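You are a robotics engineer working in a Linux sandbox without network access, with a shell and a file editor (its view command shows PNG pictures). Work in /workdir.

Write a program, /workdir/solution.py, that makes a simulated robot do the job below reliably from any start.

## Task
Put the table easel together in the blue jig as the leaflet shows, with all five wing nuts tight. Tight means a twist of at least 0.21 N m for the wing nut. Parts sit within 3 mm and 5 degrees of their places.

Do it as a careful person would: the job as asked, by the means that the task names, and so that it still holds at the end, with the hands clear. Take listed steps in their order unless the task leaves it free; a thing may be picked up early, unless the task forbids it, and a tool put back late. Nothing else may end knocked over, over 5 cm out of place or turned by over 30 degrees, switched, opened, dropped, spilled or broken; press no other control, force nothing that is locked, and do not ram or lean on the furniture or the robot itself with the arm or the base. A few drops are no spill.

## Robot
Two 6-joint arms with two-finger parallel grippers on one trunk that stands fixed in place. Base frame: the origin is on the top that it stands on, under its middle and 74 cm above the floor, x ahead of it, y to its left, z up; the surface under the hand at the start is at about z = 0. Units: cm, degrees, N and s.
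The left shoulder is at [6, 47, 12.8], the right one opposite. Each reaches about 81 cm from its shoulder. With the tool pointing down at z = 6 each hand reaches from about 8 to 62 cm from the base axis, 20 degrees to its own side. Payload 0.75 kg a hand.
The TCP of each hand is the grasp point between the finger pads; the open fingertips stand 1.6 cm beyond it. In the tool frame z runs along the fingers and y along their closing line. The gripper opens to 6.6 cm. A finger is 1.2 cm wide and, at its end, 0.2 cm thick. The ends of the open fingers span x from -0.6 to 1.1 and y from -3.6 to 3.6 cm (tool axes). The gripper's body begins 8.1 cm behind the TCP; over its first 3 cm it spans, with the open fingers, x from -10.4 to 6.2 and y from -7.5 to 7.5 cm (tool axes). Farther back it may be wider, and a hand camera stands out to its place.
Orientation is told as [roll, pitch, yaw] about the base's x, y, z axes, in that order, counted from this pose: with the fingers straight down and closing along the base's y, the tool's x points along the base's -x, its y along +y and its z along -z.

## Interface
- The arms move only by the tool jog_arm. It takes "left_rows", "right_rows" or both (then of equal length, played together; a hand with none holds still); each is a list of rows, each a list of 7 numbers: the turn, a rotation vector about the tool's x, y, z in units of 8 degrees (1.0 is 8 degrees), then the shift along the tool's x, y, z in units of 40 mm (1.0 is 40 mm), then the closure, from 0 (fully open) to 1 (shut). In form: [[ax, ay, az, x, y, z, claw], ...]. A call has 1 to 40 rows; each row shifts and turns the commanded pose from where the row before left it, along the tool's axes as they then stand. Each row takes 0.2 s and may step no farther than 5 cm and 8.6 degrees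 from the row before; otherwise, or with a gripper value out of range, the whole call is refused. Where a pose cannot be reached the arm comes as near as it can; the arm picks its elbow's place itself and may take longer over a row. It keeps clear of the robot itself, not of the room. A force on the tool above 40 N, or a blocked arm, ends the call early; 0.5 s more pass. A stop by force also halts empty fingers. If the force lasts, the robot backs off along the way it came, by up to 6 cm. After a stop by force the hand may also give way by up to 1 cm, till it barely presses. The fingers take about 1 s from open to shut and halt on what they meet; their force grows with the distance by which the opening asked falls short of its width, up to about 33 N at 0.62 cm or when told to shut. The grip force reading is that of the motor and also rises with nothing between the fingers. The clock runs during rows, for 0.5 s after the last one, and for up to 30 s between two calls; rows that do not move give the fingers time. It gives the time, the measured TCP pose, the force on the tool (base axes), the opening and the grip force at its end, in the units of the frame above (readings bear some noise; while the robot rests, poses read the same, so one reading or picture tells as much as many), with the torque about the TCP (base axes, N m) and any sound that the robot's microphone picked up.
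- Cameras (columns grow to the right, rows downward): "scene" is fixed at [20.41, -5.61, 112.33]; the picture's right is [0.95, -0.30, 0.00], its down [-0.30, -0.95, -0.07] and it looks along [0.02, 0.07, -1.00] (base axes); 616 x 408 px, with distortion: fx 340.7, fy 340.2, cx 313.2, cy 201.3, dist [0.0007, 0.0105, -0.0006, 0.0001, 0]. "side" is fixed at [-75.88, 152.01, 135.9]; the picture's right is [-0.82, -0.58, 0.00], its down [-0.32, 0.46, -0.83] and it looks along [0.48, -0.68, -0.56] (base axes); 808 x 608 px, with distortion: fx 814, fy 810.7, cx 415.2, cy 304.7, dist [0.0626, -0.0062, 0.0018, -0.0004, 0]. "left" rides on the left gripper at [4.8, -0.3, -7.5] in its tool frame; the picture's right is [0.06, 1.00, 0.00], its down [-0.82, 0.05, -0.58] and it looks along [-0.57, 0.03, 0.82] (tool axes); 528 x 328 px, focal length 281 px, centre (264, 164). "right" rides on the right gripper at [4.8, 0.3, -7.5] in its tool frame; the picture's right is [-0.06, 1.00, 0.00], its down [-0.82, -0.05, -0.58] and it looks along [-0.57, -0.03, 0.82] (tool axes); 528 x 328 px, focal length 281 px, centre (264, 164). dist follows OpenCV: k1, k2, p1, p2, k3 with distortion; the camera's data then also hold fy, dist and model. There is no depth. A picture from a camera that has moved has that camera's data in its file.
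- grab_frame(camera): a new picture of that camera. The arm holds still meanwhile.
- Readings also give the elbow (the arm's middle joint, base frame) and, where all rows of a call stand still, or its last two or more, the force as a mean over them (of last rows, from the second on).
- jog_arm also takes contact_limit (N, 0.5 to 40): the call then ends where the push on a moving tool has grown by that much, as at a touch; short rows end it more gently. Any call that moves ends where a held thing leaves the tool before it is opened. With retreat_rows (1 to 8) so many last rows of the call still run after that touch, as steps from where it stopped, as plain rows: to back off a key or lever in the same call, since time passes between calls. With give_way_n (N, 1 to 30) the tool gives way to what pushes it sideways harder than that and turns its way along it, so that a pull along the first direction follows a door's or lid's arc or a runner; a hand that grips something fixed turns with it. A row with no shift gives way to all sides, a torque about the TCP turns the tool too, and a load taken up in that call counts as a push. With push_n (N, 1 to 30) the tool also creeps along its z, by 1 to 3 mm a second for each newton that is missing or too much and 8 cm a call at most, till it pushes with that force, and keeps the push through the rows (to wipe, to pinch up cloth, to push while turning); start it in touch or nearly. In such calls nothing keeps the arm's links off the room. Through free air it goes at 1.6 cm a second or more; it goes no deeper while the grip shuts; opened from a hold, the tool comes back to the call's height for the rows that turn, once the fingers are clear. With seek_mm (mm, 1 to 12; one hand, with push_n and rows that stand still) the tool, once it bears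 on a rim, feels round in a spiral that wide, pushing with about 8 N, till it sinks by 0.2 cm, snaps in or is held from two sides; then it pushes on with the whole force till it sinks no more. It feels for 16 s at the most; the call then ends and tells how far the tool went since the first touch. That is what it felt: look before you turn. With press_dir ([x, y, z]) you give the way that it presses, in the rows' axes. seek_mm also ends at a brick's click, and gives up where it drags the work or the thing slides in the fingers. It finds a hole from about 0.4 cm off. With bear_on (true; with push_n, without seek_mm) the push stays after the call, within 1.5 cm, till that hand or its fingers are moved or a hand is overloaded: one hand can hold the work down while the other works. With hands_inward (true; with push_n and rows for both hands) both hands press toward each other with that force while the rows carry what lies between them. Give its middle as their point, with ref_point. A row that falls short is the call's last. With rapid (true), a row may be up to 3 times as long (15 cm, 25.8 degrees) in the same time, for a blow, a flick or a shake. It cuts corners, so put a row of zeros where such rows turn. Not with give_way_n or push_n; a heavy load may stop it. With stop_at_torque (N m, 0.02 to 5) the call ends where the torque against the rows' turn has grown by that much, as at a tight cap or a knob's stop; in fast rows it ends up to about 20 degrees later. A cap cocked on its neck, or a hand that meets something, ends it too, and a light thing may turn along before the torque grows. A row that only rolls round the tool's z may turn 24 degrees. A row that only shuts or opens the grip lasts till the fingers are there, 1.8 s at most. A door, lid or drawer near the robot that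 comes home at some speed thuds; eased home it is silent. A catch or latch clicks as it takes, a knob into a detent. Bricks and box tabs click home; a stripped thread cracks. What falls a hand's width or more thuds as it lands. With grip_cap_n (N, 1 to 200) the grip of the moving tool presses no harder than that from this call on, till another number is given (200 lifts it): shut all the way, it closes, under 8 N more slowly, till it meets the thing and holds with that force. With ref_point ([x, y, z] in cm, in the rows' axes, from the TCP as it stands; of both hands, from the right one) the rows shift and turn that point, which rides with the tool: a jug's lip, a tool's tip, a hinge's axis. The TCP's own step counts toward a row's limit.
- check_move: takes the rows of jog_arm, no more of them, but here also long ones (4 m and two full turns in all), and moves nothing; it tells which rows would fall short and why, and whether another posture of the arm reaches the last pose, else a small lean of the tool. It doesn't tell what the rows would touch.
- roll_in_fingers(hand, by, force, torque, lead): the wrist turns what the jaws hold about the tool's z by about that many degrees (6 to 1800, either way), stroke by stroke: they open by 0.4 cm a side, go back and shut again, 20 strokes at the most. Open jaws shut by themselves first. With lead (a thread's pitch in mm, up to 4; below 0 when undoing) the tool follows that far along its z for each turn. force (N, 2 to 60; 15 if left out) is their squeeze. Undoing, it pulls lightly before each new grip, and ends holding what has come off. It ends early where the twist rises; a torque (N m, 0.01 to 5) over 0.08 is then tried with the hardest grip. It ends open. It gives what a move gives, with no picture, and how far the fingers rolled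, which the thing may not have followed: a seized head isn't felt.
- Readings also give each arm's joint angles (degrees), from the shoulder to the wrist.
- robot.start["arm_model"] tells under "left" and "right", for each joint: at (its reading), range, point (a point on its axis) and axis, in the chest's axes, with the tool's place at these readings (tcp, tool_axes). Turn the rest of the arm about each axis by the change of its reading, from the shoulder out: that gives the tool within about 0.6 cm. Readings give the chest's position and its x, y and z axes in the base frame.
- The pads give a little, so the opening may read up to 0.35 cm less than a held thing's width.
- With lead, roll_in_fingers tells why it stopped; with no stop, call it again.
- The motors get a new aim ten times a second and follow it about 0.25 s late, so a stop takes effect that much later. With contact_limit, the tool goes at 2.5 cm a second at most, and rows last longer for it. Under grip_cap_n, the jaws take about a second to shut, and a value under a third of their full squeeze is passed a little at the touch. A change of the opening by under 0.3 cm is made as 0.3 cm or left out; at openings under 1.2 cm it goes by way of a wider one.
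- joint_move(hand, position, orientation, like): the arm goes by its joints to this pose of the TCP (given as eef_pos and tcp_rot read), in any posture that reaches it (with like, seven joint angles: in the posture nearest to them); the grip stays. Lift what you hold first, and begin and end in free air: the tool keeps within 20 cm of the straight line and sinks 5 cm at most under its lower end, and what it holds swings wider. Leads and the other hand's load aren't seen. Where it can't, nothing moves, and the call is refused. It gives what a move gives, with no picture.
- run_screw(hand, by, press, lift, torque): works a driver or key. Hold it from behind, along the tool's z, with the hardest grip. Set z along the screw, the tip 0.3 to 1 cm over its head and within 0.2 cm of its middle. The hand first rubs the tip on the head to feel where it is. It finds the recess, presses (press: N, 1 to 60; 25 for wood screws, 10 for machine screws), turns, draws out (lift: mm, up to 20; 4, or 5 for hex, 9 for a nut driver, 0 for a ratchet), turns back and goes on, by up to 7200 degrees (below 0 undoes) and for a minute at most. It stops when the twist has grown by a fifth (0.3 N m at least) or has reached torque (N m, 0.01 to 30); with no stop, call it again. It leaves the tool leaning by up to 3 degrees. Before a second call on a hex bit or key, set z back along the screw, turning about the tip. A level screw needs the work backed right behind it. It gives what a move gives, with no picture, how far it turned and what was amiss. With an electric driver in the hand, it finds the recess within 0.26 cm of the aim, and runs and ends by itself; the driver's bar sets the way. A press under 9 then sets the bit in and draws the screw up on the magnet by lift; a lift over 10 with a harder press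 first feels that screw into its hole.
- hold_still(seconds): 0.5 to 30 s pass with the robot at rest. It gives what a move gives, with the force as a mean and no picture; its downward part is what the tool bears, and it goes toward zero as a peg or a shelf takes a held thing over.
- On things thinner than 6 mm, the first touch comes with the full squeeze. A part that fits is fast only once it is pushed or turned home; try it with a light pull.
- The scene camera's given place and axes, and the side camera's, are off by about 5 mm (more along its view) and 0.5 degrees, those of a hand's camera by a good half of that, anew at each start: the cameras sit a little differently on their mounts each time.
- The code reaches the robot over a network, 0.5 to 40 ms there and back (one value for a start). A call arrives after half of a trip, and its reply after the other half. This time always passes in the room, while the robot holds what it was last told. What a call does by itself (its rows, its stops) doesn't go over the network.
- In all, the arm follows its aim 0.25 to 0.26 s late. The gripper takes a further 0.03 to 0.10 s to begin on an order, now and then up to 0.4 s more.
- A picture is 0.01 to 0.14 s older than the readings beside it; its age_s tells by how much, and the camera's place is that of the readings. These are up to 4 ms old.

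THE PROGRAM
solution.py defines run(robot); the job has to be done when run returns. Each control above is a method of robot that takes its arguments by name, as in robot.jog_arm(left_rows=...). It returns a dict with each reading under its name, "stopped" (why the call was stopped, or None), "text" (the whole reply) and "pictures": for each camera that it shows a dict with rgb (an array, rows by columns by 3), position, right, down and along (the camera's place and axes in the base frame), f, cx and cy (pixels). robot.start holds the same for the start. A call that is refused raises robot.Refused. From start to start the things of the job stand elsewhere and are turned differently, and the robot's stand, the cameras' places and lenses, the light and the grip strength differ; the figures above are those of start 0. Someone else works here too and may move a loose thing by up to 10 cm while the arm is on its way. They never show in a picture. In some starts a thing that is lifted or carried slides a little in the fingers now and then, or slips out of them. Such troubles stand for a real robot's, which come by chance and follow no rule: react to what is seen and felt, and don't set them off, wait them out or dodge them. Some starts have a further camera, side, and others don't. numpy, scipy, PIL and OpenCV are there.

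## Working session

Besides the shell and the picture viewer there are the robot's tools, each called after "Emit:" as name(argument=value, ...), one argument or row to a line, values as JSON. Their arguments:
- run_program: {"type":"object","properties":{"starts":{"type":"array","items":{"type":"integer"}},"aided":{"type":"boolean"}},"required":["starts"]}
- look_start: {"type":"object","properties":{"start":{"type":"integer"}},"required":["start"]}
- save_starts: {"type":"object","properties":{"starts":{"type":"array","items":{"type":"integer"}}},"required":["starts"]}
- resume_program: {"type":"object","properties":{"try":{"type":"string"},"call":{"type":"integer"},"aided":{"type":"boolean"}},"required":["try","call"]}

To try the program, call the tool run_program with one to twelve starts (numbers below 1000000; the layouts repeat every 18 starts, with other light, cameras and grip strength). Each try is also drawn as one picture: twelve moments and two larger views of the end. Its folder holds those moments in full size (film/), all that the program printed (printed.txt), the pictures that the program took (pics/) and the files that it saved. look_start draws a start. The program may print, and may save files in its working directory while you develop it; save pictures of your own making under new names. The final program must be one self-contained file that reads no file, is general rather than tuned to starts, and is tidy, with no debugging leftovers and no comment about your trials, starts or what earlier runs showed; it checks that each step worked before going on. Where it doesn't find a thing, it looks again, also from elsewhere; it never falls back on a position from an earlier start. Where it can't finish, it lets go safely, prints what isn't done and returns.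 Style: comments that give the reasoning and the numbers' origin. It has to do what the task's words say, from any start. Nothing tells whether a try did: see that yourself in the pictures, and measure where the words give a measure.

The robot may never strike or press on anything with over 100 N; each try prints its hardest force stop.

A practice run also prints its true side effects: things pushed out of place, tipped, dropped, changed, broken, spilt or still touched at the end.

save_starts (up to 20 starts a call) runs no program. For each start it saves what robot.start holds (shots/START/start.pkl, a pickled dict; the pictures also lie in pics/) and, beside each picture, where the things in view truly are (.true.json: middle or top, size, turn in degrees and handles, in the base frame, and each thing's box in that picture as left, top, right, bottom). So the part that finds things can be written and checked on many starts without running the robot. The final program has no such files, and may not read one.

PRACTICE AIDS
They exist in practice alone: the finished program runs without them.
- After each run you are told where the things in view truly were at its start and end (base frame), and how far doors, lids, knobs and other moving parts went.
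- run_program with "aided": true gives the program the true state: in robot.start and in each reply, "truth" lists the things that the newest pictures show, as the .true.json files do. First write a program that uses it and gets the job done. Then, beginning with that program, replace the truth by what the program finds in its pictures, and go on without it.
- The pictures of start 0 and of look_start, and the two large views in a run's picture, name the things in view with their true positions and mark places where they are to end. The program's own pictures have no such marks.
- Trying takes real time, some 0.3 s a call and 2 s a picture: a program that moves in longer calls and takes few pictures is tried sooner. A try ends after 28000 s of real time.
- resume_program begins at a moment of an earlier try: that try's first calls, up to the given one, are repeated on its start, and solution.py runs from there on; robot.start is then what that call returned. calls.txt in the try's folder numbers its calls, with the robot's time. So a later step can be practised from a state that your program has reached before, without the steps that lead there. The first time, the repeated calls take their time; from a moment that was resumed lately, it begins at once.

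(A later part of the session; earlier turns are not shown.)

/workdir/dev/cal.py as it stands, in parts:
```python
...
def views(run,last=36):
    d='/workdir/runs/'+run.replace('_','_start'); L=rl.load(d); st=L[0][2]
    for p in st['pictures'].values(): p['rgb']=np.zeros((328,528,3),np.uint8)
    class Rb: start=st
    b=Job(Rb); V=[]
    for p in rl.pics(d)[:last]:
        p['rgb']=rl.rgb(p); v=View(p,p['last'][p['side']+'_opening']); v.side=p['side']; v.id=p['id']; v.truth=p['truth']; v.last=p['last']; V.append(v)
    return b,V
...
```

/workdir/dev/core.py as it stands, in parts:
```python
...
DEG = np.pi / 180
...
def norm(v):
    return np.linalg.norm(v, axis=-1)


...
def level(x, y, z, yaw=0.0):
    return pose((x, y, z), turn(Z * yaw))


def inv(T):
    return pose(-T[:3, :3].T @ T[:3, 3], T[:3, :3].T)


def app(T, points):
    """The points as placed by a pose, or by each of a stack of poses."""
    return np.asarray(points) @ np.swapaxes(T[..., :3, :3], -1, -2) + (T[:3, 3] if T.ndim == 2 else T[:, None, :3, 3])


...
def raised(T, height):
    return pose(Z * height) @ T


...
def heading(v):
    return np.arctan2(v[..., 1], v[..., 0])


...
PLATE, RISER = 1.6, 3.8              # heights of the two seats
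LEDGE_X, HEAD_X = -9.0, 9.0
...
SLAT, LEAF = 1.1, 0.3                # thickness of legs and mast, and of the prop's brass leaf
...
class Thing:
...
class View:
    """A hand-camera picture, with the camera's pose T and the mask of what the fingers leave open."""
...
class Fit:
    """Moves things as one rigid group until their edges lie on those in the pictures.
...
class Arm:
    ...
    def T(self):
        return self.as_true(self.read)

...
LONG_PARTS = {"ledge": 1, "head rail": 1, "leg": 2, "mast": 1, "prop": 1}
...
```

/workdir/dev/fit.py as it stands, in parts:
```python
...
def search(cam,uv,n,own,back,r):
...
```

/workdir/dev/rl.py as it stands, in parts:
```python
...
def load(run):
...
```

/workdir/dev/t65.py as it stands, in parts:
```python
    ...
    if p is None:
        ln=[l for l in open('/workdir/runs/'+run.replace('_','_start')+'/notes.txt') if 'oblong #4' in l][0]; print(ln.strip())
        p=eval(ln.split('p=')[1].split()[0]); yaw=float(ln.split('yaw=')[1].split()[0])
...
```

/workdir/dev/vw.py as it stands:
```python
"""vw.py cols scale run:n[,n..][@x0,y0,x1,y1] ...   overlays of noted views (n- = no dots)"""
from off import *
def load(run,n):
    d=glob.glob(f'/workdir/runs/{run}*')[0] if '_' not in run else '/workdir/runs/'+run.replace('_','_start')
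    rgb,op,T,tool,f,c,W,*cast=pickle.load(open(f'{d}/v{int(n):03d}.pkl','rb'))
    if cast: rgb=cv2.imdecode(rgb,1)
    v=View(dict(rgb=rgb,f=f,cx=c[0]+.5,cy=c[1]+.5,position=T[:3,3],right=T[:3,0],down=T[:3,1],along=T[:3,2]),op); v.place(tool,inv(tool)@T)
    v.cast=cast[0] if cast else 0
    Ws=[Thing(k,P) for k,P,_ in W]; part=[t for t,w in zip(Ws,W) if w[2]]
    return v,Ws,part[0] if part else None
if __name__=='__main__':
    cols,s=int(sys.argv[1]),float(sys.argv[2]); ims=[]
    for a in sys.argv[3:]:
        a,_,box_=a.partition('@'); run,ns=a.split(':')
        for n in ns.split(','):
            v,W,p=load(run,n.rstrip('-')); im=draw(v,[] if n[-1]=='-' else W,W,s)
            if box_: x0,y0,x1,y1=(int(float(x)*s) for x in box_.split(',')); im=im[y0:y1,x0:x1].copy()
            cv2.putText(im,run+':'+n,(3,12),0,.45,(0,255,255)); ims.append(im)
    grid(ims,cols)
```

View /workdir/v/a.png

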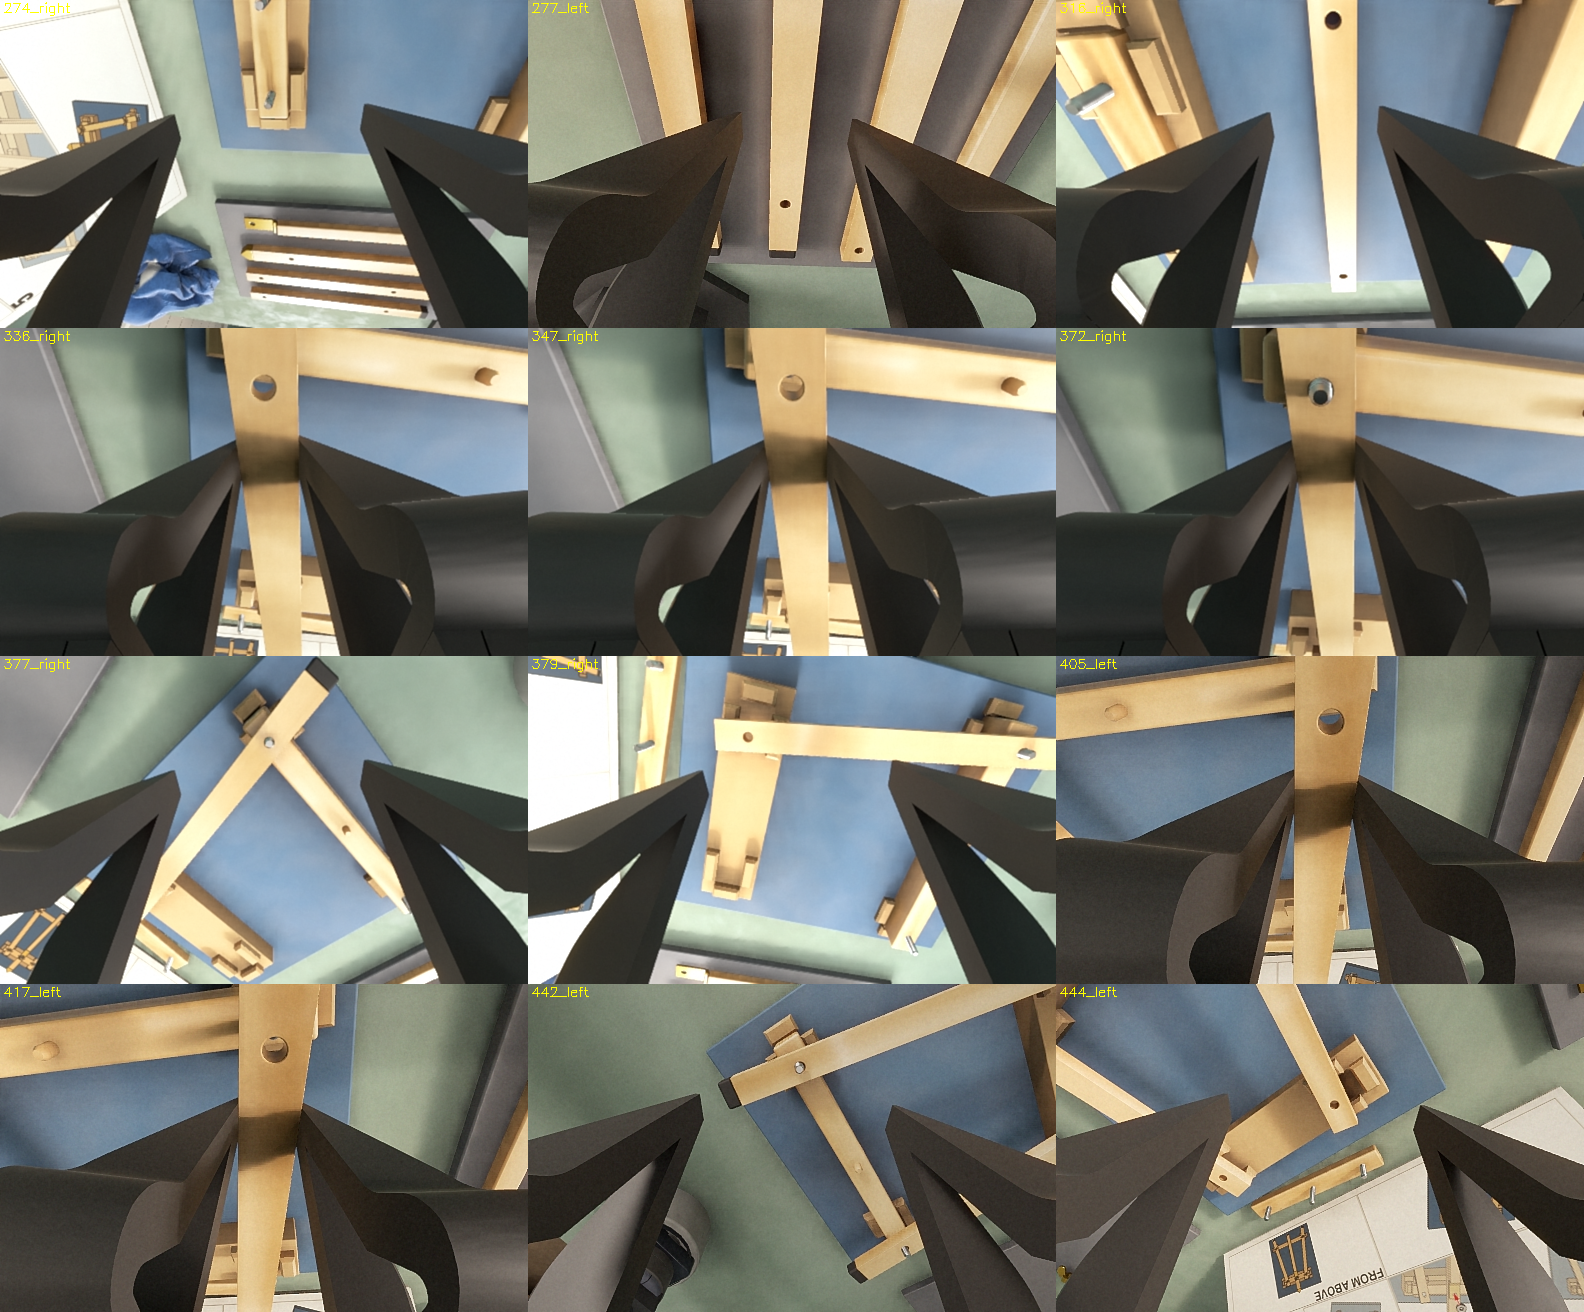

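View /workdir/runs/038_start278/film/05_369s.png

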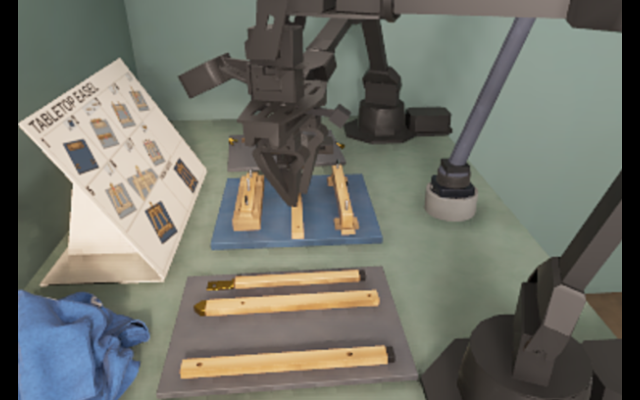

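```bash
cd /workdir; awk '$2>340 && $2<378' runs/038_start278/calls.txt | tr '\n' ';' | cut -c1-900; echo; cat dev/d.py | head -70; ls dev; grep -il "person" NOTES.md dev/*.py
```

```text
272 340.5 s jog_arm;273 341.4 s jog_arm;274 342.3 s jog_arm;275 344.1 s jog_arm;276 345.8 s jog_arm;277 350.4 s jog_arm;278 354.3 s jog_arm;279 354.3 s grab_frame;280 355.3 s jog_arm;281 356.2 s jog_arm;282 357.1 s jog_arm;283 358.0 s jog_arm;284 358.9 s jog_arm;285 359.9 s jog_arm;286 360.8 s jog_arm;287 361.7 s jog_arm;288 362.6 s jog_arm;289 363.5 s jog_arm;290 364.4 s jog_arm;291 365.4 s jog_arm;292 366.3 s jog_arm;293 367.2 s jog_arm;294 368.1 s jog_arm;295 369.4 s jog_arm;296 371.1 s jog_arm;297 374.9 s jog_arm;298 374.9 s grab_frame;299 375.9 s jog_arm;300 376.8 s jog_arm;301 377.7 s jog_arm;

import os,time,traceback
np.set_printoptions(precision=2,suppress=True,linewidth=220)
_notes=open('notes.txt','w'); _B=[None]; _n=[0]
NAME={'picture ledge':'ledge','head rail':'head rail','easel leg':'leg','easel mast':'mast','hinged prop':'prop','thick washer':'washer','wing nut':'nut','rail board':'rail board','leg board':'leg board','easel jig':'jig'}
def _fmt(k,v):
    if isinstance(v,np.ndarray) and v.shape==(6,): v=np.r_[v[:3],v[3:]/DEG]
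    if isinstance(v,np.ndarray): return k+'='+','.join(f'{x:.2f}' for x in v.ravel())
    return f'{k}={v:.2f}' if isinstance(v,float) else f'{k}={v}'
def dump(view,part=None):
    _n[0]+=1; W=_B[0].world(part)+([part] if part else [])
    pickle.dump((cv2.imencode('.png',view.rgb)[1],view.opening,view.T,view.tool,view.f,view.centre,[(t.kind,t.T,t is part) for t in W],view.cast),open(f'v{_n[0]:03d}.pkl','wb')); return f'#{_n[0]}'
def note(what,part=None,view=None,fit=None,**kw):
    s=f'[{Logged.calls}|{Logged.clock:.0f}s] {what} '+(part.kind+' ' if part else '')
    if fit is not None: s+=f'{fit.score:.2f}/{fit.count} '
    if view is not None: s+=dump(view,part)+' '
    _notes.write(s+' '.join(_fmt(k,v) for k,v in kw.items())+'\n'); _notes.flush()
def true_things(truth,jigT):
    j=[t for t in truth if t['name']=='easel jig'][0]; C=jigT@inv(level(*j['centre'][:2],0,(j['yaw']+90)*DEG)); out=[]
    for t in truth:
        k=NAME.get(t['name'])
        if not k or k=='jig': continue
        yaw=(t['yaw']+(0 if k in('ledge','head rail','nut','washer') else 90))*DEG; R=turn(Z*yaw)
        if k=='nut' or t['tilt']>60: R=R@turn(X*t['tilt']*DEG)
        m=SHAPES[k].middle.copy()
        if k=='prop': m=np.array([-1.02,0,.4])
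        if k=='rail board': m[2]=.95
        out.append(Thing(k,C@pose(np.array(t['centre'])-R@m,R)))
    return out
def layout_truth(n):
    import json,glob
    T={}
    for f in glob.glob(f'/workdir/shots/{n}/pics/000_*.true.json'):
        for t in json.load(open(f))['things']: T[t['name'],tuple(t['centre'])]=t
    if n==7:
        for t in pickle.load(open('/workdir/dev/truth7.pkl','rb')): T[t['name'],tuple(t['centre'])]=t
    if not any(k[0]=='easel jig' for k in T): T[0]=dict(name='easel jig',yaw=-90,tilt=0,centre=(35.5,-6.6,2) if n in(2,3,7,16) else (35.5,-1.6,2) if n in(4,13,15,17) else (25.5,-6.6,2) if n in(9,10,14) else (30.5,-1.6,2))
    return list(T.values())
def seed(b,robot):
    th=true_things(layout_truth(int(os.getcwd().split('start')[-1].split('_')[0])%18),b.jig.T)
    b.boards=[t for t in th if 'board' in t.kind]; b.loose=[t for t in th if 'board' not in t.kind]
def checkpoint(b,name):
    st={k:v for k,v in b.__dict__.items() if k not in('arms','left','right','busy','room','part','hold')}
    st['_arms']={a.side:{k:v for k,v in a.__dict__.items() if k not in('robot','room')} for a in b.arms}; st['_busy']=[a.side for a in b.busy]; st['_room']=b.room.jig
    def enc(v):
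        if isinstance(v,Thing): return ('Thing',id(v),v.kind,v.T)
        if isinstance(v,list): return [enc(x) for x in v]
        if isinstance(v,dict): return {k:enc(x) for k,x in v.items()}
        return v
    st['_n']=_n[0]
    pickle.dump(enc(st),open(f'ck_{name}.pkl','wb')); note('CHECKPOINT '+name)
def restore(b,path):
    seen={}
    def dec(v):
        if isinstance(v,tuple) and len(v)==4 and isinstance(v[0],str) and v[0]=='Thing': return seen.setdefault(v[1],Thing(v[2],v[3]))
        if isinstance(v,list): return [dec(x) for x in v]
        if isinstance(v,dict): return {k:dec(x) for k,x in v.items()}
        return v
    st=dec(pickle.load(open(path,'rb')))
    for a in b.arms: a.__dict__.update(st['_arms'][a.side])
    b.busy={a for a in b.arms if a.side in st['_busy']}; b.room.jig=st['_room']
    b.__dict__.update({k:v for k,v in st.items() if k[0]!='_'})
def run(robot):
    import traceback
    if not {'left','right'}<=set(robot.start.get('pictures',{})): robot.start['pictures']=pickle.load(open('/workdir/shots/0/start.pkl','rb'))['pictures']
    robot=Logged(robot); b=_B[0]=Job(robot); t0=time.time()
    try: main(b,robot)
    except BaseException: _notes.write(traceback.format_exc(limit=-3))
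    note('end',real=time.time()-t0)
def tr(name,near,r=3):
    for t in Logged.last.get('truth') or []:
G.pkl
G2.pkl
ab.py
aim193.pkl
arm0.py
base0.py
build.py
cal.pkl
cal.py
cams4.pkl
cams5.pkl
collect.py
core.py
crop.py
d.py
dry.py
e1.py
e2.py
e3.py
e4.py
e5.py
e6.py
e7.py
e8.py
e9.py
fake.py
fin.py
fing.pkl
fit.py
geo.py
geofit.py
id.py
id2.py
id3.py
jh.py
kin.py
lg.py
lg2.py
lg3.py
lg4.py
lg5.py
lg6.py
lg7.py
lint.py
logw.py
mont.py
off.py
par.py
ph.py
plot.py
pv.py
rl.py
sc.py
src_v1
stops.py
sv.py
t1.py
t10.py
t11.py
t12.py
t13.py
t14.py
t15.py
t2.py
t20.py
t21.py
t22.py
t23.py
t24.py
t25.py
t26.py
t27.py
t3.py
t30.py
t31.py
t32.py
t3b.py
t4.py
t40.py
t41.py
t42.py
t43.py
t44.py
t45.py
t46.py
t47.py
t48.py
t49.py
t5.py
t50.py
t51.py
t52.py
t53.py
t54.py
t6.py
t60.py
t61.py
t62.py
t63.py
t64.py
t65.py
t66.py
t7.py
t8.py
t9.py
truth7.pkl
vw.py
```

```bash
cd /workdir; cat dev/rl.py | head -40; cat dev/logw.py | head -40; sed -n 70,90p dev/d.py; ls runs | awk -F_ '{print $1}' | uniq -c | tail -22 | tr '\n' ' '
```

```text
import pickle, glob, os, cv2, numpy as np
def load(run):
    d = run if os.path.isdir(run) else sorted(glob.glob(f'/workdir/runs/{int(run):03d}_*'))[0]
    out=[]; f=open(d+'/log.pkl','rb')
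    while True:
        try: out.append(pickle.load(f))
        except EOFError: break
    files=[x for x in sorted(glob.glob(d+'/pics/*.png'), key=lambda x:int(os.path.basename(x).split('_')[0])) if not os.path.basename(x).startswith('000')]
    k=0; last=None
    for name,kw,r in out:
        if 'clock' in r: last=r
        if name=='grab_frame':
            r['file']=files[k]; k+=1; r['last']=last
    return out
def pics(run):
    res=[]
    for name,kw,r in load(run):
        if name=='grab_frame':
            p=dict(r['pictures'][kw['camera']]); p['side']=kw['camera']; p['file']=r['file']; p['last']=r['last']; p['truth']=r.get('truth')
            p['id']=int(os.path.basename(r['file']).split('_')[0])
            res.append(p)
    return res
def rgb(p): return cv2.imread(p['file'])[...,::-1].copy()
class Logged:
    """Development only: records every call and reply."""
    calls = 0; clock = 0; last = {}
    def __init__(s, robot):
        s._r = robot; s.start = robot.start; s.Refused = robot.Refused
        s._f = open('log.pkl', 'wb'); s._put('start', {}, robot.start)
    def _put(s, name, kw, r):
        r = dict(r)
        if 'pictures' in r: r['pictures'] = {c: {k: v for k, v in p.items() if k != 'rgb'} for c, p in r['pictures'].items()}
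        pickle.dump((name, kw, r), s._f); s._f.flush()
    def note(s, name, **kw): s._put('note', {'name': name}, kw)
    def __getattr__(s, name):
        fn = getattr(s._r, name)
        def call(**kw):
            r = fn(**kw); Logged.calls += 1; Logged.clock = r.get('clock', Logged.clock); Logged.last = r; s._put(name, kw, r); return r
        return call
    for t in Logged.last.get('truth') or []:
        if name in(t['name'],NAME.get(t['name'])) and norm(np.array(t['centre'][:2])-near[:2])<r: return f"{t['centre']}y{t.get('yaw')}t{t.get('tilt')}{t.get('value','')}".replace(' ','')
def nominal(b):
    for t in b.built:
        if t.kind in('ledge','head rail'):
            x,z=(LEDGE_X,PLATE) if t.kind=='ledge' else (HEAD_X,RISER); t.T=level(x,0,z,90*DEG)
    J=level(*b.jig.T[:2,3],0,heading(b.jig.T[:3,0])); old=b.jig.T; b.jig.T=J
    for t in b.built:
        if t.kind in('ledge','head rail'): t.T=J@t.T
    for t in b.built:
        if t.kind in('leg','mast','prop'): t.T=b.slat_seat(int(np.sign(round(app(inv(J),t.T[:3,3])[1]/4))),SLAT*(t.kind=='prop'))
def truth_now(b,kind):
    n=int(os.getcwd().split('start')[-1].split('_')[0])%18
    j=[t for t in layout_truth(n) if t['name']=='easel jig']
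    return [t for t in true_things(j+[t for t in Logged.last.get('truth') or [] if t['name']!='easel jig'],b.jig.T) if t.kind==kind]
def why_route(a,route,points):
    aims=np.array(a.course(route,3)); q=joints_of(a.side,aims); sw=app(a.as_true(aims),points); o=~a.room.open_at(sw)
    return f"q{np.flatnonzero(((q<LOWEST)|(q>HIGHEST)).any(0))} wall{sw[o][:1].round()} head{a.room.relief.headroom(sw,1).min():.1f}"
      1 017       1 018       1 019       1 020       1 021       8 022       1 023       1 024       1 025       6 026       4 027       2 028      12 029       1 030       1 031       1 032       1 033       2 034      12 035      12 036      12 037      12 038 
```

```bash
cd /workdir/dev; cat > t67.py <<'E'
import rl,glob,numpy as np,sys
NAMES=('picture ledge','head rail','easel leg','easel mast','hinged prop','thick washer','wing nut','rail board','leg board','easel jig')
for run in sorted(glob.glob('/workdir/runs/02[2-9]*')+glob.glob('/workdir/runs/03[0-7]*')):
    try: L=rl.load(run)
    except Exception as e: continue
    known=[]  # name, centre, yaw, tilt, t
    hist=[]
    for name,kw,r in L:
        if 'clock' in r and 'left_eef_pos' in r: hist.append((r['clock'],np.array(r['left_eef_pos']),np.array(r['right_eef_pos']),r['left_opening'],r['right_opening']))
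        if name not in('grab_frame','start') or not r.get('truth'): continue
        t=hist[-1][0]
        for th in r['truth']:
            if th['name'] not in NAMES: continue
            c=np.array(th['centre']); same=[k for k in known if k[0]==th['name']]
            k=min(same,key=lambda k:np.linalg.norm(k[1]-c),default=None)
            n={'wing nut':5,'easel leg':2}.get(th['name'],1)
            if k is not None and np.linalg.norm(k[1]-c)<2.5: k[1:]=c,th.get('yaw'),th.get('tilt'),t; continue
            if len(same)<n: known.append([th['name'],c,th.get('yaw'),th.get('tilt'),t]); continue
            now=[np.array(o['centre']) for o in r['truth'] if o['name']==th['name']]
            cand=[k for k in same if min(np.linalg.norm(k[1]-o) for o in now)>2.5]
            if not cand: continue
            # which one: prefer one the hand has been at
            def touched(k): return min((np.linalg.norm((h[1+s]-k[1])[:2]) for h in hist if h[0]>=k[4]-0.5 for s in (0,1) if h[1+s][2]<k[1][2]+3.2 and h[3+s]<3.6),default=99)
            k=min(cand,key=touched); R=3 if th['name'] in('wing nut','thick washer') else 13
            if touched(k)>R:
                k=min(cand,key=lambda k:np.linalg.norm(k[1]-c))
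                d=np.linalg.norm((k[1]-c)[:2])
                near=min(np.linalg.norm(h[1+s]-k[1]) for h in hist if h[0]>=k[4]-0.5 for s in (0,1))
                print(run.split('/')[-1],th['name'],'%.0f-%.0fs'%(k[4],t),k[1],'->',c,'d%.1f'%d,'yaw',k[2],th.get('yaw'),'tilt',k[3],th.get('tilt'),'near %.0f'%near)
            k[1:]=c,th.get('yaw'),th.get('tilt'),t
E
python t67.py | cut -c1-190
```

```text
022_start1 head rail 48-52s [ 33.  -31.3   3. ] -> [ 35.6 -37.2   3. ] d6.4 yaw 0.0 -1.0 tilt 0 0 near 15
026_start0 head rail 233-239s [ 33.  -31.3   3. ] -> [ 28.9 -38.7   3. ] d8.5 yaw 0.0 2.0 tilt 0 0 near 5
026_start14 head rail 391-396s [ 28.  -36.3   3. ] -> [ 22.9 -31.7   3. ] d6.9 yaw 0.0 0.0 tilt 0 0 near 5
027_start0 head rail 216-220s [ 32.3 -31.5   3. ] -> [ 30.  -39.3   3. ] d8.1 yaw 0.0 0.0 tilt 0 0 near 5
027_start0 picture ledge 1339-1524s [21.9 -1.7  4.3] -> [24.5 -0.9  4.3] d2.7 yaw -90.0 -86.0 tilt 0 0 near 18
027_start0 wing nut 1169-1524s [39.9 -7.6  7. ] -> [42.5  0.3  7.7] d8.3 yaw 145.0 -45.0 tilt 0 0 near 5
027_start0 wing nut 1339-1524s [ 22.  -10.9   7. ] -> [42.9 -5.7  7. ] d21.5 yaw -30.0 148.0 tilt 0 0 near 19
027_start0 easel jig 1339-1524s [30.9 -1.6  2.4] -> [33.5 -0.4  2.4] d2.9 yaw -90.0 -86.0 tilt 0 0 near 10
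027_start0 wing nut 2361-2365s [ 25.1 -10.1   7. ] -> [ 27.5 -11.9   7. ] d3.0 yaw -26.0 -18.0 tilt 0 0 near 12
027_start0 picture ledge 3806-3813s [25.9 -5.7  4.3] -> [22.3 -6.   4.3] d3.6 yaw -73.0 -76.0 tilt 0 0 near 15
027_start0 head rail 3806-3813s [43.1 -0.3  5.7] -> [39.8 -1.7  5.8] d3.6 yaw -73.0 -76.0 tilt 0 1 near 3
027_start0 easel leg 3806-3813s [30.6  4.   5.6] -> [27.6  3.4  5.6] d3.1 yaw -83.0 -87.0 tilt 0 0 near 13
027_start0 easel leg 3806-3813s [ 35.3 -11.    5.5] -> [ 31.3 -11.9   5.6] d4.1 yaw -63.0 -66.0 tilt 0 0 near 9
027_start0 easel mast 3806-3813s [37.3 -2.2  5.6] -> [33.8 -3.2  5.7] d3.6 yaw -73.0 -76.0 tilt 0 0 near 5
027_start0 hinged prop 3806-3813s [42.4 -1.   6.5] -> [38.8 -1.5  6.6] d3.6 yaw -52.0 -96.0 tilt 0 1 near 3
027_start0 thick washer 3806-3813s [43.2 -0.4  6.6] -> [39.9 -1.7  6.7] d3.5 yaw -15.0 -58.0 tilt 0 1 near 2
027_start0 wing nut 3806-3813s [ 28.7 -14.5   7. ] -> [ 24.5 -14.9   7. ] d4.2 yaw -13.0 -16.0 tilt 0 0 near 16
027_start0 wing nut 3806-3813s [43.1 -0.3  7.6] -> [39.8 -1.7  7.8] d3.6 yaw -144.0 -147.0 tilt 0 1 near 2
027_start0 wing nut 3801-3813s [44.9 -6.   7. ] -> [41.2 -7.5  7.2] d4.0 yaw 162.0 158.0 tilt 0 1 near 5
027_start0 easel jig 3806-3813s [34.5 -3.   2.4] -> [31.1 -3.8  2.4] d3.5 yaw -73.0 -76.0 tilt 0 0 near 9
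027_start0 head rail 4035-4042s [39.9 -0.3  5.7] -> [38.2 -2.2  5.7] d2.5 yaw -79.0 -82.0 tilt 0 0 near 3
027_start0 easel leg 4035-4042s [ 30.8 -10.1   5.5] -> [ 28.7 -11.5   5.5] d2.5 yaw -70.0 -72.0 tilt 0 0 near 12
027_start0 thick washer 4035-4042s [39.9 -0.3  6.6] -> [38.1 -2.2  6.6] d2.6 yaw -30.0 -35.0 tilt 0 0 near 3
027_start0 wing nut 4035-4042s [39.9 -0.3  7.6] -> [38.2 -2.2  7.6] d2.5 yaw 138.0 -166.0 tilt 0 0 near 2
027_start0 wing nut 4031-4042s [41.  -6.2  7. ] -> [39.  -8.1  7. ] d2.8 yaw 155.0 153.0 tilt 0 0 near 7
027_start0 picture ledge 4197-4203s [21.8 -3.9  4.3] -> [19.2 -4.5  4.3] d2.7 yaw -81.0 -81.0 tilt 0 0 near 10
027_start0 head rail 4197-4203s [39.6 -1.   5.6] -> [36.9 -1.6  5.7] d2.8 yaw -81.0 -81.0 tilt 0 0 near 5
027_start0 easel leg 4197-4203s [27.7  5.   5.6] -> [25.1  4.4  5.6] d2.7 yaw -91.0 -91.0 tilt 0 0 near 5
027_start0 easel leg 4197-4203s [ 30.3 -10.5   5.5] -> [ 27.6 -11.1   5.5] d2.8 yaw -71.0 -71.0 tilt 0 0 near 10
027_start0 easel mast 4197-4203s [33.4 -2.   5.5] -> [30.8 -2.6  5.6] d2.7 yaw -81.0 -81.0 tilt 0 0 near 3
027_start0 hinged prop 4197-4203s [38.7 -1.5  6.5] -> [36.  -2.2  6.5] d2.8 yaw -60.0 -60.0 tilt 0 0 near 4
027_start0 thick washer 4197-4203s [39.6 -1.   6.5] -> [36.9 -1.7  6.5] d2.8 yaw -21.0 -21.0 tilt 0 0 near 5
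027_start0 wing nut 4197-4203s [ 23.3 -13.    7. ] -> [ 20.6 -13.6   7. ] d2.8 yaw -21.0 -21.0 tilt 0 0 near 16
027_start0 wing nut 4197-4203s [39.6 -1.   7.6] -> [36.9 -1.6  7.6] d2.8 yaw 97.0 97.0 tilt 0 0 near 4
027_start0 easel jig 4197-4203s [30.6 -2.5  2.4] -> [28.1 -3.   2.4] d2.5 yaw -81.0 -81.0 tilt 0 0 near 8
027_start11 head rail 178-183s [ 36.3 -27.    3. ] -> [ 30.7 -26.6   3. ] d5.6 yaw 1.0 1.0 tilt 0 0 near 5
027_start11 wing nut 702-707s [ 32.4 -30.9   7.7] -> [ 39.5 -34.9   7.8] d8.1 yaw -13.0 88.0 tilt 110 109 near 3
027_start11 wing nut 707-715s [ 39.5 -34.9   7.8] -> [29.6 -7.7 26.1] d28.9 yaw 88.0 12.0 tilt 109 118 near 3
027_start11 wing nut 715-718s [29.6 -7.7 26.1] -> [29.5 -9.2 28.8] d1.5 yaw 12.0 71.0 tilt 118 110 near 3
027_start11 wing nut 718-721s [29.5 -9.2 28.8] -> [30.7 -2.8 27. ] d6.5 yaw 71.0 130.0 tilt 110 105 near 3
027_start11 wing nut 721-729s [30.7 -2.8 27. ] -> [36.4 -4.   2.5] d5.8 yaw 130.0 87.0 tilt 105 0 near 3
027_start11 easel leg 1068-1246s [28.8  6.3  5.6] -> [ 39.8 -21.9   3.2] d30.3 yaw -100.0 3.0 tilt 0 9 near 16
027_start11 thick washer 1068-1246s [39.5 -1.5  6.6] -> [ 33.2 -10.2   5.1] d10.7 yaw -91.0 5.0 tilt 0 10 near 6
027_start11 picture ledge 5818-5824s [23.7 -1.3  3.6] -> [16.7 -0.7  2.6] d7.0 yaw 95.0 94.0 tilt 66 90 near 6
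027_start14 wing nut 925-967s [ 24.3 -48.7   1.6] -> [ 29.2 -46.9   1.6] d5.2 yaw -127.0 -3.0 tilt 115 115 near 1
027_start14 wing nut 1022-1027s [ 28.1 -38.7   7.4] -> [ 34.4 -44.1   7.3] d8.3 yaw -30.0 71.0 tilt 99 99 near 3
027_start14 wing nut 1027-1035s [ 34.4 -44.1   7.3] -> [ 24.7 -12.9  29.3] d32.7 yaw 71.0 9.0 tilt 99 106 near 3
027_start14 wing nut 1035-1038s [ 24.7 -12.9  29.3] -> [ 27.  -10.3  26.3] d3.5 yaw 9.0 67.0 tilt 106 100 near 3
027_start14 wing nut 1038-1041s [ 27.  -10.3  26.3] -> [26.1 -7.7 29.3] d2.8 yaw 67.0 125.0 tilt 100 95 near 2
027_start14 wing nut 1041-1045s [26.1 -7.7 29.3] -> [26.4  0.8  8.6] d8.5 yaw 125.0 18.0 tilt 95 98 near 3
027_start14 wing nut 1045-1049s [26.4  0.8  8.6] -> [36.   1.1  7.9] d9.6 yaw 18.0 118.0 tilt 98 100 near 3
027_start14 wing nut 1049-1056s [36.   1.1  7.9] -> [ 35.2 -13.8   8.8] d14.9 yaw 118.0 22.0 tilt 100 94 near 3
027_start14 wing nut 1056-1059s [ 35.2 -13.8   8.8] -> [ 42.5 -15.4   8. ] d7.5 yaw 22.0 102.0 tilt 94 100 near 2
027_start14 wing nut 1059-1066s [ 42.5 -15.4   8. ] -> [ 38.7 -14.7   2.5] d3.9 yaw 102.0 83.0 tilt 100 0 near 3
027_start14 picture ledge 1758-1770s [16.6 -6.4  4.3] -> [ 16.7 -20.1   4.8] d13.7 yaw 90.0 64.0 tilt 0 3 near 20
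027_start14 easel leg 1758-1770s [ 24.  -14.3   5.5] -> [ 26.6 -16.5   6.7] d3.4 yaw -80.0 -127.0 tilt 0 3 near 14
027_start14 easel leg 1758-1770s [24.   1.5  5.6] -> [ 19.7 -30.5   6.1] d32.3 yaw -100.0 -107.0 tilt 0 3 near 15
027_start14 wing nut 1758-1770s [ 17.4 -26.1   0.9] -> [ 30.  -33.7   8. ] d14.7 yaw 5.0 -73.0 tilt 0 3 near 18
027_start14 wing nut 1758-1770s [ 16.6 -15.6   7. ] -> [ 12.5 -28.4   7.2] d13.4 yaw -37.0 -63.0 tilt 0 3 near 21
027_start14 wing nut 1758-1770s [ 34.6 -12.4   7. ] -> [ 14.5 -34.6   0.9] d29.9 yaw -46.0 -8.0 tilt 0 0 near 6
027_start14 easel jig 1758-1770s [25.6 -6.4  2.4] -> [ 24.8 -23.8   2.4] d17.4 yaw -90.0 -115.0 tilt 0 0 near 12
027_start14 head rail 4485-4493s [ 32.4 -27.7   6.2] -> [ 31.  -28.4   9.5] d1.6 yaw 66.0 66.0 tilt 2 11 near 6
027_start14 easel mast 4485-4493s [ 26.7 -25.2   6.1] -> [ 25.4 -25.9   8.3] d1.5 yaw -114.0 -114.0 tilt 2 11 near 10
027_start14 hinged prop 4485-4493s [ 31.6 -26.9   7.2] -> [ 30.1 -27.5  10.2] d1.6 yaw -131.0 -134.0 tilt 14 17 near 6
027_start14 thick washer 4485-4493s [ 32.4 -27.6   7.3] -> [ 30.8 -28.2  10.5] d1.7 yaw -136.0 -139.0 tilt 14 16 near 6
027_start14 wing nut 4485-4493s [ 32.4 -27.6   8.8] -> [ 30.6 -28.1  12. ] d1.9 yaw 44.0 -147.0 tilt 2 11 near 5
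027_start14 wing nut 4485-4493s [ 30.  -33.1   7.8] -> [ 28.3 -33.7  11.1] d1.8 yaw -70.0 -71.0 tilt 2 11 near 11
027_start14 head rail 4493-4500s [ 31.  -28.4   9.5] -> [ 31.9 -28.8   6.3] d1.0 yaw 66.0 66.0 tilt 11 3 near 16
027_start14 hinged prop 4493-4500s [ 30.1 -27.5  10.2] -> [ 31.1 -28.    7.2] d1.1 yaw -134.0 -133.0 tilt 17 13 near 16
027_start14 thick washer 4493-4500s [ 30.8 -28.2  10.5] -> [ 31.8 -28.7   7.4] d1.1 yaw -139.0 -137.0 tilt 16 13 near 16
027_start14 wing nut 4493-4500s [ 30.6 -28.1  12. ] -> [ 31.9 -28.7   8.8] d1.4 yaw -147.0 -148.0 tilt 11 3 near 16
027_start14 wing nut 4493-4500s [ 28.3 -33.7  11.1] -> [ 29.4 -34.2   7.9] d1.2 yaw -71.0 -70.0 tilt 11 3 near 12
029_start182 easel leg 279-298s [35.5 28.3  1.7] -> [39.  28.9  1.7] d3.6 yaw -98.0 -98.0 tilt 0 0 near 2
029_start183 picture ledge 2016-2158s [26.5 -6.5  4.3] -> [28.8 -5.4  4.3] d2.5 yaw -90.0 -88.0 tilt 0 0 near 18
029_start183 easel leg 2016-2158s [ 33.8 -14.5   5.6] -> [ 36.4 -13.    5.5] d3.0 yaw -80.0 -78.0 tilt 0 0 near 16
029_start183 thick washer 2016-2158s [44.4 -6.6  6.5] -> [46.8 -4.8  6.5] d3.0 yaw 108.0 110.0 tilt 0 0 near 6
029_start183 wing nut 2016-2158s [44.5 -6.6  7.6] -> [46.6  1.2  7.6] d8.1 yaw 154.0 -53.0 tilt 0 0 near 5
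029_start183 wing nut 2016-2158s [ 44.4 -12.6   7. ] -> [46.8 -4.8  7.6] d8.2 yaw -43.0 155.0 tilt 0 0 near 11
029_start183 wing nut 2016-2158s [ 26.4 -15.7   7. ] -> [ 47.  -10.8   7. ] d21.2 yaw 143.0 -41.0 tilt 0 0 near 21
029_start183 easel jig 2016-2158s [35.4 -6.6  2.4] -> [37.8 -5.   2.4] d2.9 yaw -91.0 -88.0 tilt 0 0 near 11
029_start183 picture ledge 2182-2335s [28.8 -5.4  4.3] -> [ 33.  -11.5   4.3] d7.4 yaw -88.0 -60.0 tilt 0 0 near 18
029_start183 easel leg 2182-2335s [ 36.4 -13.    5.5] -> [ 43.3 -14.6   5.5] d7.1 yaw -78.0 -49.0 tilt 0 0 near 17
029_start183 thick washer 2182-2335s [46.8 -4.8  6.5] -> [48.4 -2.4  6.5] d2.9 yaw 110.0 139.0 tilt 0 0 near 7
029_start183 wing nut 2182-2335s [ 29.1 -14.6   7. ] -> [ 37.6 -19.4   7. ] d9.8 yaw 145.0 174.0 tilt 0 0 near 22
029_start183 wing nut 2182-2335s [28.5  3.8  7. ] -> [28.3 -3.5  7. ] d7.3 yaw -35.0 -6.0 tilt 0 0 near 17
029_start183 wing nut 2182-2335s [46.8 -4.8  7.6] -> [48.5 -2.4  7.6] d2.9 yaw 155.0 -176.0 tilt 0 0 near 6
029_start183 wing nut 2182-2335s [ 47.  -10.8   7. ] -> [51.5 -7.5  7. ] d5.6 yaw -41.0 -12.0 tilt 0 0 near 12
029_start183 easel jig 2182-2335s [37.8 -5.   2.4] -> [40.7 -6.9  2.4] d3.5 yaw -88.0 -60.0 tilt 0 0 near 11
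029_start187 picture ledge 1761-1829s [26.5 -6.   4.3] -> [29.6 -3.5  4.3] d4.0 yaw 89.0 99.0 tilt 0 0 near 17
029_start187 easel leg 1761-1829s [ 33.7 -13.9   5.5] -> [ 38.1 -10.    5.5] d5.9 yaw -81.0 -71.0 tilt 0 0 near 14
029_start187 easel mast 1761-1829s [38.3 -6.2  5.5] -> [41.2 -1.6  5.6] d5.4 yaw -91.0 -81.0 tilt 0 0 near 6
029_start187 wing nut 1761-1829s [ 44.3 -12.3   7. ] -> [48.3 -6.5  7. ] d7.0 yaw -38.0 -28.0 tilt 0 0 near 6
029_start187 wing nut 1761-1829s [ 26.3 -15.2   7. ] -> [47.3 -0.5  8. ] d25.6 yaw 147.0 157.0 tilt 0 0 near 20
029_start187 easel jig 1761-1829s [35.4 -6.2  2.4] -> [38.5 -2.   2.4] d5.2 yaw -91.0 -81.0 tilt 0 0 near 10
029_start189 easel leg 409-415s [26.1 36.7  1.7] -> [24.5 31.5  1.7] d5.4 yaw -92.0 -110.0 tilt 0 0 near 7
029_start190 head rail 183-188s [ 28.  -36.3   3. ] -> [ 33.8 -34.6   3. ] d6.0 yaw 0.0 1.0 tilt 0 0 near 5
029_start193 head rail 181-186s [ 37.4 -32.5   3. ] -> [ 42.6 -30.6   3. ] d5.5 yaw 0.0 0.0 tilt 0 0 near 6
029_start193 picture ledge 2362-2378s [29.3 -0.8  5.8] -> [ 33.5 -23.3   4.9] d22.9 yaw 94.0 134.0 tilt 8 2 near 11
029_start193 head rail 2362-2378s [47.3  0.2  6.8] -> [ 46.4 -10.7   6.4] d10.9 yaw 93.0 134.0 tilt 8 2 near 21
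029_start193 easel mast 2362-2378s [41.1 -0.2  6.8] -> [ 42.  -15.    6.2] d14.8 yaw -86.0 -46.0 tilt 8 2 near 16
029_start193 hinged prop 2362-2378s [46.3 -0.4  7.5] -> [ 46.  -11.7   7.2] d11.3 yaw -66.0 -25.0 tilt 8 2 near 20
029_start193 thick washer 2362-2378s [47.4  0.1  7.6] -> [ 46.5 -10.7   7.3] d10.8 yaw -35.0 6.0 tilt 8 2 near 21
029_start193 wing nut 2362-2378s [47.7 -5.9  7.3] -> [ 46.5 -10.8   8.3] d5.0 yaw 167.0 63.0 tilt 8 2 near 23
029_start193 wing nut 2362-2378s [ 49.9 -43.8   1.6] -> [ 58.7 -56.2   1.6] d15.2 yaw -114.0 -102.0 tilt 115 115 near 35
029_start193 wing nut 2362-2378s [47.3 -0.1  8.7] -> [ 50.6 -15.    7.5] d15.3 yaw 22.0 -152.0 tilt 8 2 near 21
029_start193 wing nut 2362-2378s [ 29.9 -10.3   7.2] -> [ 40.1 -29.9   7.3] d22.1 yaw -36.0 4.0 tilt 8 2 near 7
029_start193 easel jig 2362-2378s [38.3 -0.6  2.4] -> [ 40.1 -17.3   2.4] d16.8 yaw -87.0 -44.0 tilt 0 0 near 16
029_start194 thick washer 1109-1249s [34.5 -6.5  6.6] -> [36.2 -4.   6.6] d3.0 yaw -89.0 -77.0 tilt 0 0 near 6
029_start194 wing nut 1109-1249s [ 16.5 -15.7   7. ] -> [ 19.4 -15.2   7. ] d2.9 yaw -36.0 -30.0 tilt 0 0 near 18
029_start194 picture ledge 2306-2386s [18.4 -6.   4.3] -> [18.1 -8.5  4.3] d2.5 yaw 96.0 113.0 tilt 0 0 near 17
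029_start194 thick washer 2306-2386s [36.2 -4.2  6.5] -> [34.5 -1.4  6.5] d3.3 yaw -78.0 -60.0 tilt 0 0 near 5
029_start194 wing nut 2306-2386s [36.3 -4.2  7.6] -> [34.6 -1.4  7.6] d3.3 yaw -39.0 -22.0 tilt 0 0 near 5
029_start194 wing nut 2306-2386s [17.4  3.1  7. ] -> [32.2  4.1  7. ] d14.8 yaw -41.0 152.0 tilt 0 0 near 17
029_start194 wing nut 2306-2386s [ 19.3 -15.2   7. ] -> [14.4 -0.1  7. ] d15.9 yaw -30.0 -24.0 tilt 0 0 near 21
029_start194 wing nut 2306-2386s [ 36.9 -10.1   7. ] -> [ 21.7 -17.    7. ] d16.7 yaw -34.0 -12.0 tilt 0 0 near 11
029_start195 wing nut 1139-1148s [ 23.4 -28.7   1. ] -> [ 21.3 -26.3   0.5] d3.2 yaw 102.0 104.0 tilt 62 114 near 7
029_start195 wing nut 1148-1174s [ 21.3 -26.3   0.5] -> [ 18.3 -22.9   0.5] d4.5 yaw 104.0 57.0 tilt 114 115 near 4
029_start195 thick washer 1301-1455s [44.6 -1.5  6.5] -> [46.2  0.6  6.6] d2.6 yaw -46.0 -28.0 tilt 0 0 near 6
029_start195 wing nut 1301-1455s [ 26.5 -10.6   7. ] -> [ 29.  -10.1   7. ] d2.5 yaw -39.0 -33.0 tilt 0 0 near 18
035_start207 easel leg 727-734s [26.1 36.7  1.7] -> [23.1 32.2  1.7] d5.4 yaw -92.0 -91.0 tilt 0 0 near 7
035_start214 hinged prop 492-512s [44.3 16.2  1.5] -> [43.7 -6.4 10.8] d22.6 yaw -96.0 -90.0 tilt 0 1 near 13
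035_start214 hinged prop 517-534s [43.3 -6.6  8.6] -> [43.1 -6.7 11.4] d0.2 yaw -90.0 -90.0 tilt 1 4 near 13
036_start222 picture ledge 1771-1799s [21.6 -1.6  4.3] -> [23.9 -3.   4.3] d2.7 yaw -92.0 -96.0 tilt 0 0 near 18
036_start222 wing nut 1771-1799s [39.4 -8.1  7. ] -> [41.8 -4.9  7.6] d4.0 yaw 111.0 -25.0 tilt 0 0 near 5
036_start222 easel jig 1771-1799s [30.6 -1.8  2.4] -> [32.9 -3.9  2.4] d3.1 yaw -92.0 -96.0 tilt 0 0 near 10
036_start222 picture ledge 2002-2017s [23.6 -4.6  4.3] -> [22.6 -7.9  4.3] d3.4 yaw -94.0 -87.0 tilt 0 0 near 9
036_start222 wing nut 2002-2017s [ 22.9 -13.8   7. ] -> [ 23.1 -17.1   7. ] d3.3 yaw -48.0 -41.0 tilt 0 0 near 18
036_start228 head rail 200-205s [ 32.7 -32.2   3. ] -> [ 27.  -28.9   3. ] d6.6 yaw 8.0 6.0 tilt 0 0 near 5
036_start232 hinged prop 534-555s [44.3 16.2  1.5] -> [43.5 -6.7 10.7] d22.9 yaw -96.0 -90.0 tilt 0 1 near 13
037_start255 hinged prop 530-552s [44.8 16.3  1.5] -> [43.4 -6.5 10.3] d22.8 yaw -98.0 -90.0 tilt 0 1 near 13
037_start269 wing nut 924-928s [ 33.3 -35.    2. ] -> [ 38.9 -34.4   2. ] d5.6 yaw -50.0 -52.0 tilt 0 0 near 8
037_start269 wing nut 928-935s [ 38.9 -34.4   2. ] -> [ 42.6 -34.1   2. ] d3.7 yaw -52.0 -53.0 tilt 0 0 near 8
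```

```bash
cd /workdir/dev; cat > t68.py <<'E'
from vw import *
import re,collections
R=collections.defaultdict(list)
for d in sorted(glob.glob('/workdir/runs/03[567]_*')):
    run=d.split('/')[-1].replace('_start','_')
    for l in open(d+'/notes.txt'):
        m=re.search(r'measured (ledge|head rail|leg|mast|prop|washer) #(\d+) score=([\d.]+).*second=#(\d+)',l)
        if 'measured nut' in l: break
        if not m: continue
        va,W,part=load(run,m[2]); vb,_,_=load(run,m[4])
        jig=W[0]
        for t in W:
            own=app(inv(jig.T),t.middle)
            if t is part or t.kind not in LONG_PARTS or abs(own[1])>10 or own[2]<3.9 or abs(own[0])>12: continue
            seen=Thing(t.kind,t.T)
            f=Fit([(va,seen),(vb,seen)],[o for o in W if o is not t],(0.1,0.1,0.1,0.5,0.5,0.5),(6,4,3,2,2))
            R[m[1],t.kind].append((f.score,f.count,f.marks,run,m[2]))
for k,v in R.items():
    s=np.array([x[:3] for x in v]); print(k,len(v),'score',np.percentile(s[:,0],[0,5,50]),'count',np.percentile(s[:,1],[0,50,100]).round(),'marks',np.percentile(s[:,2],[0,5,50]),min(v)[3:])
E
time python t68.py
```

```text
('head rail', 'ledge') 36 score [0. 0. 1.] count [ 0.  8. 28.] marks [0. 0. 0.] ('035_213', '34')
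('leg', 'ledge') 73 score [0.72 0.76 0.87] count [ 81. 106. 258.] marks [0.24 0.3  0.52] ('035_215', '52')
('leg', 'head rail') 73 score [0.39 0.61 0.82] count [ 24. 100. 145.] marks [0.42 0.62 0.81] ('035_207', '84')
('leg', 'leg') 36 score [0.88 0.9  0.94] count [ 79. 140. 164.] marks [0.73 0.83 0.96] ('035_204', '46')
('mast', 'ledge') 36 score [0.41 0.55 0.87] count [64. 72. 81.] marks [0.   0.08 0.53] ('035_214', '49')
('mast', 'head rail') 36 score [0.63 0.64 0.78] count [44. 59. 72.] marks [0.62 0.63 0.76] ('035_200', '69')
('mast', 'leg') 72 score [0.76 0.8  0.93] count [ 18.  91. 202.] marks [0.68 0.77 0.93] ('036_226', '59')
('prop', 'ledge') 38 score [0.64 0.69 0.89] count [ 56.  66. 151.] marks [0.   0.09 0.6 ] ('035_214', '57')
('prop', 'head rail') 38 score [0.46 0.47 0.71] count [17. 32. 82.] marks [0.42 0.48 0.72] ('036_226', '70')
('prop', 'leg') 76 score [0.77 0.84 0.93] count [ 15. 113. 194.] marks [0.   0.38 0.9 ] ('035_202', '54')
('prop', 'mast') 38 score [0.69 0.92 0.97] count [ 82. 100. 153.] marks [0.73 0.77 0.91] ('037_270', '54')
('washer', 'ledge') 36 score [0. 0. 1.] count [ 0.  6. 21.] marks [0. 0. 0.] ('035_215', '73')
('washer', 'head rail') 36 score [0.64 0.67 0.79] count [27. 40. 62.] marks [0.6  0.63 0.76] ('035_215', '73')
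('washer', 'leg') 72 score [0.85 0.89 0.96] count [ 42.  68. 168.] marks [0.6  0.72 0.89] ('036_217', '64')
('washer', 'mast') 36 score [0.83 0.88 0.97] count [ 82.  96. 114.] marks [0.33 0.75 0.93] ('035_200', '84')
('washer', 'prop') 36 score [0.6  0.61 0.69] count [73. 78. 93.] marks [0.41 0.45 0.62] ('036_222', '70')
real	0m14.443s
user	0m13.887s
sys	0m0.321s
```

```bash
cd /workdir/dev; cat > t69.py <<'E'
from vw import *
import re,collections,json
R=collections.defaultdict(list)
def nominal(jig):
    led,head=Thing('ledge',jig.T@level(LEDGE_X,0,PLATE,90*DEG)),Thing('head rail',jig.T@level(HEAD_X,0,RISER,90*DEG))
    def seat(s,k):
        h,f=app(jig.T,(9,6*s,5)),app(jig.T,(-9,9.2*s,5)); return Thing(k,raised(level(*h,heading(h-f)),SLAT*(k=='prop')))
    return [led,head,seat(-1,'leg'),seat(1,'leg'),seat(0,'mast'),seat(0,'prop')]
def sc(views,t,W):
    seen=Thing(t.kind,t.T); return Fit([(v,seen) for v in views],[o for o in W if o is not t],(0.1,0.1,0.1,0.5,0.5,0.5),(6,4,3,2,2))
for d in sorted(glob.glob('/workdir/runs/03[567]_*')):
    run=d.split('/')[-1].replace('_start','_')
    for l in open(d+'/notes.txt'):
        m=re.search(r'measured (ledge|head rail|leg|mast|prop|washer) #(\d+) score=([\d.]+).*second=#(\d+)',l)
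        if 'measured nut' in l: break
        if not m: continue
        va,W,part=load(run,m[2]); vb,_,_=load(run,m[4])
        for t in nominal(W[0]):
            if all(norm(t.middle-o.middle)>1.5 for o in W if o.kind==t.kind):
                f=sc([va,vb],t,W)
                if f.count>=20: R[m[1],t.kind].append((f.score,f.count))
                break
for k,v in R.items():
    s=np.array(v); print('missing',k,len(v),'score',np.percentile(s[:,0],[50,95,100]),'count',np.percentile(s[:,1],[0,50,100]).round())
def raw(n,op=6.6):
    f=glob.glob(f'/workdir/runs/038_start278/pics/{n}_*.png')[0]; p=json.load(open(f[:-4]+'.json')); p['rgb']=cv2.imread(f)[...,::-1].copy()
    v=View(p,op); side=f[:-4].split('_')[-1]
    ref=load('037_260',1 if side=='right' else 10)[0]; v.open=ref.open; return v
for ns,upto in (((377,379),3),((442,444),4),((653,655),5)):
    N=nominal(Thing('jig',level(30.5,-1.6,0))); jig=Thing('jig',level(30.5,-1.6,0)); W=[jig]+N[:upto]; views=[]
    for n in ns:
        v=raw(n); G=[Thing(t.kind,t.T) for t in W if t.kind!='head rail']
        f=Fit([(v,t) for t in G],G,(2,2,2,4,4,4),(30,24,20,16,12,10,8,6,4,3,2,2)); v.T=jig.T@inv(G[0].T)@v.T; views.append(v); print(n,'%.2f'%f.score,end=' ')
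    print([(t.kind,round(sc(views,t,W).score,2),int(sc(views,t,W).count)) for t in N[:upto]])
E
time python t69.py
```

```text
missing ('ledge', 'head rail') 36 score [0.29 0.4  0.47] count [ 49.  90. 103.]
missing ('head rail', 'leg') 36 score [0.15 0.2  0.24] count [23. 27. 77.]
missing ('leg', 'leg') 37 score [0.08 0.13 0.17] count [ 48. 124. 248.]
missing ('leg', 'mast') 36 score [0.03 0.06 0.06] count [133. 146. 179.]
missing ('mast', 'prop') 36 score [0.34 0.44 0.53] count [ 80. 115. 140.]
377 0.82 379 0.78 [('ledge', np.float64(0.83), 189), ('head rail', np.float64(0.05), 130), ('leg', np.float64(0.75), 218)]
442 0.84 444 0.84 [('ledge', np.float64(0.85), 121), ('head rail', np.float64(0.16), 57), ('leg', np.float64(0.96), 93), ('leg', np.float64(0.97), 155)]
653 0.74 655 0.59 [('ledge', np.float64(0.89), 73), ('head rail', np.float64(0.01), 70), ('leg', np.float64(0.9), 154), ('leg', np.float64(1.0), 18), ('mast', np.float64(0.7), 171)]
real	0m8.558s
user	0m8.261s
sys	0m0.247s
```

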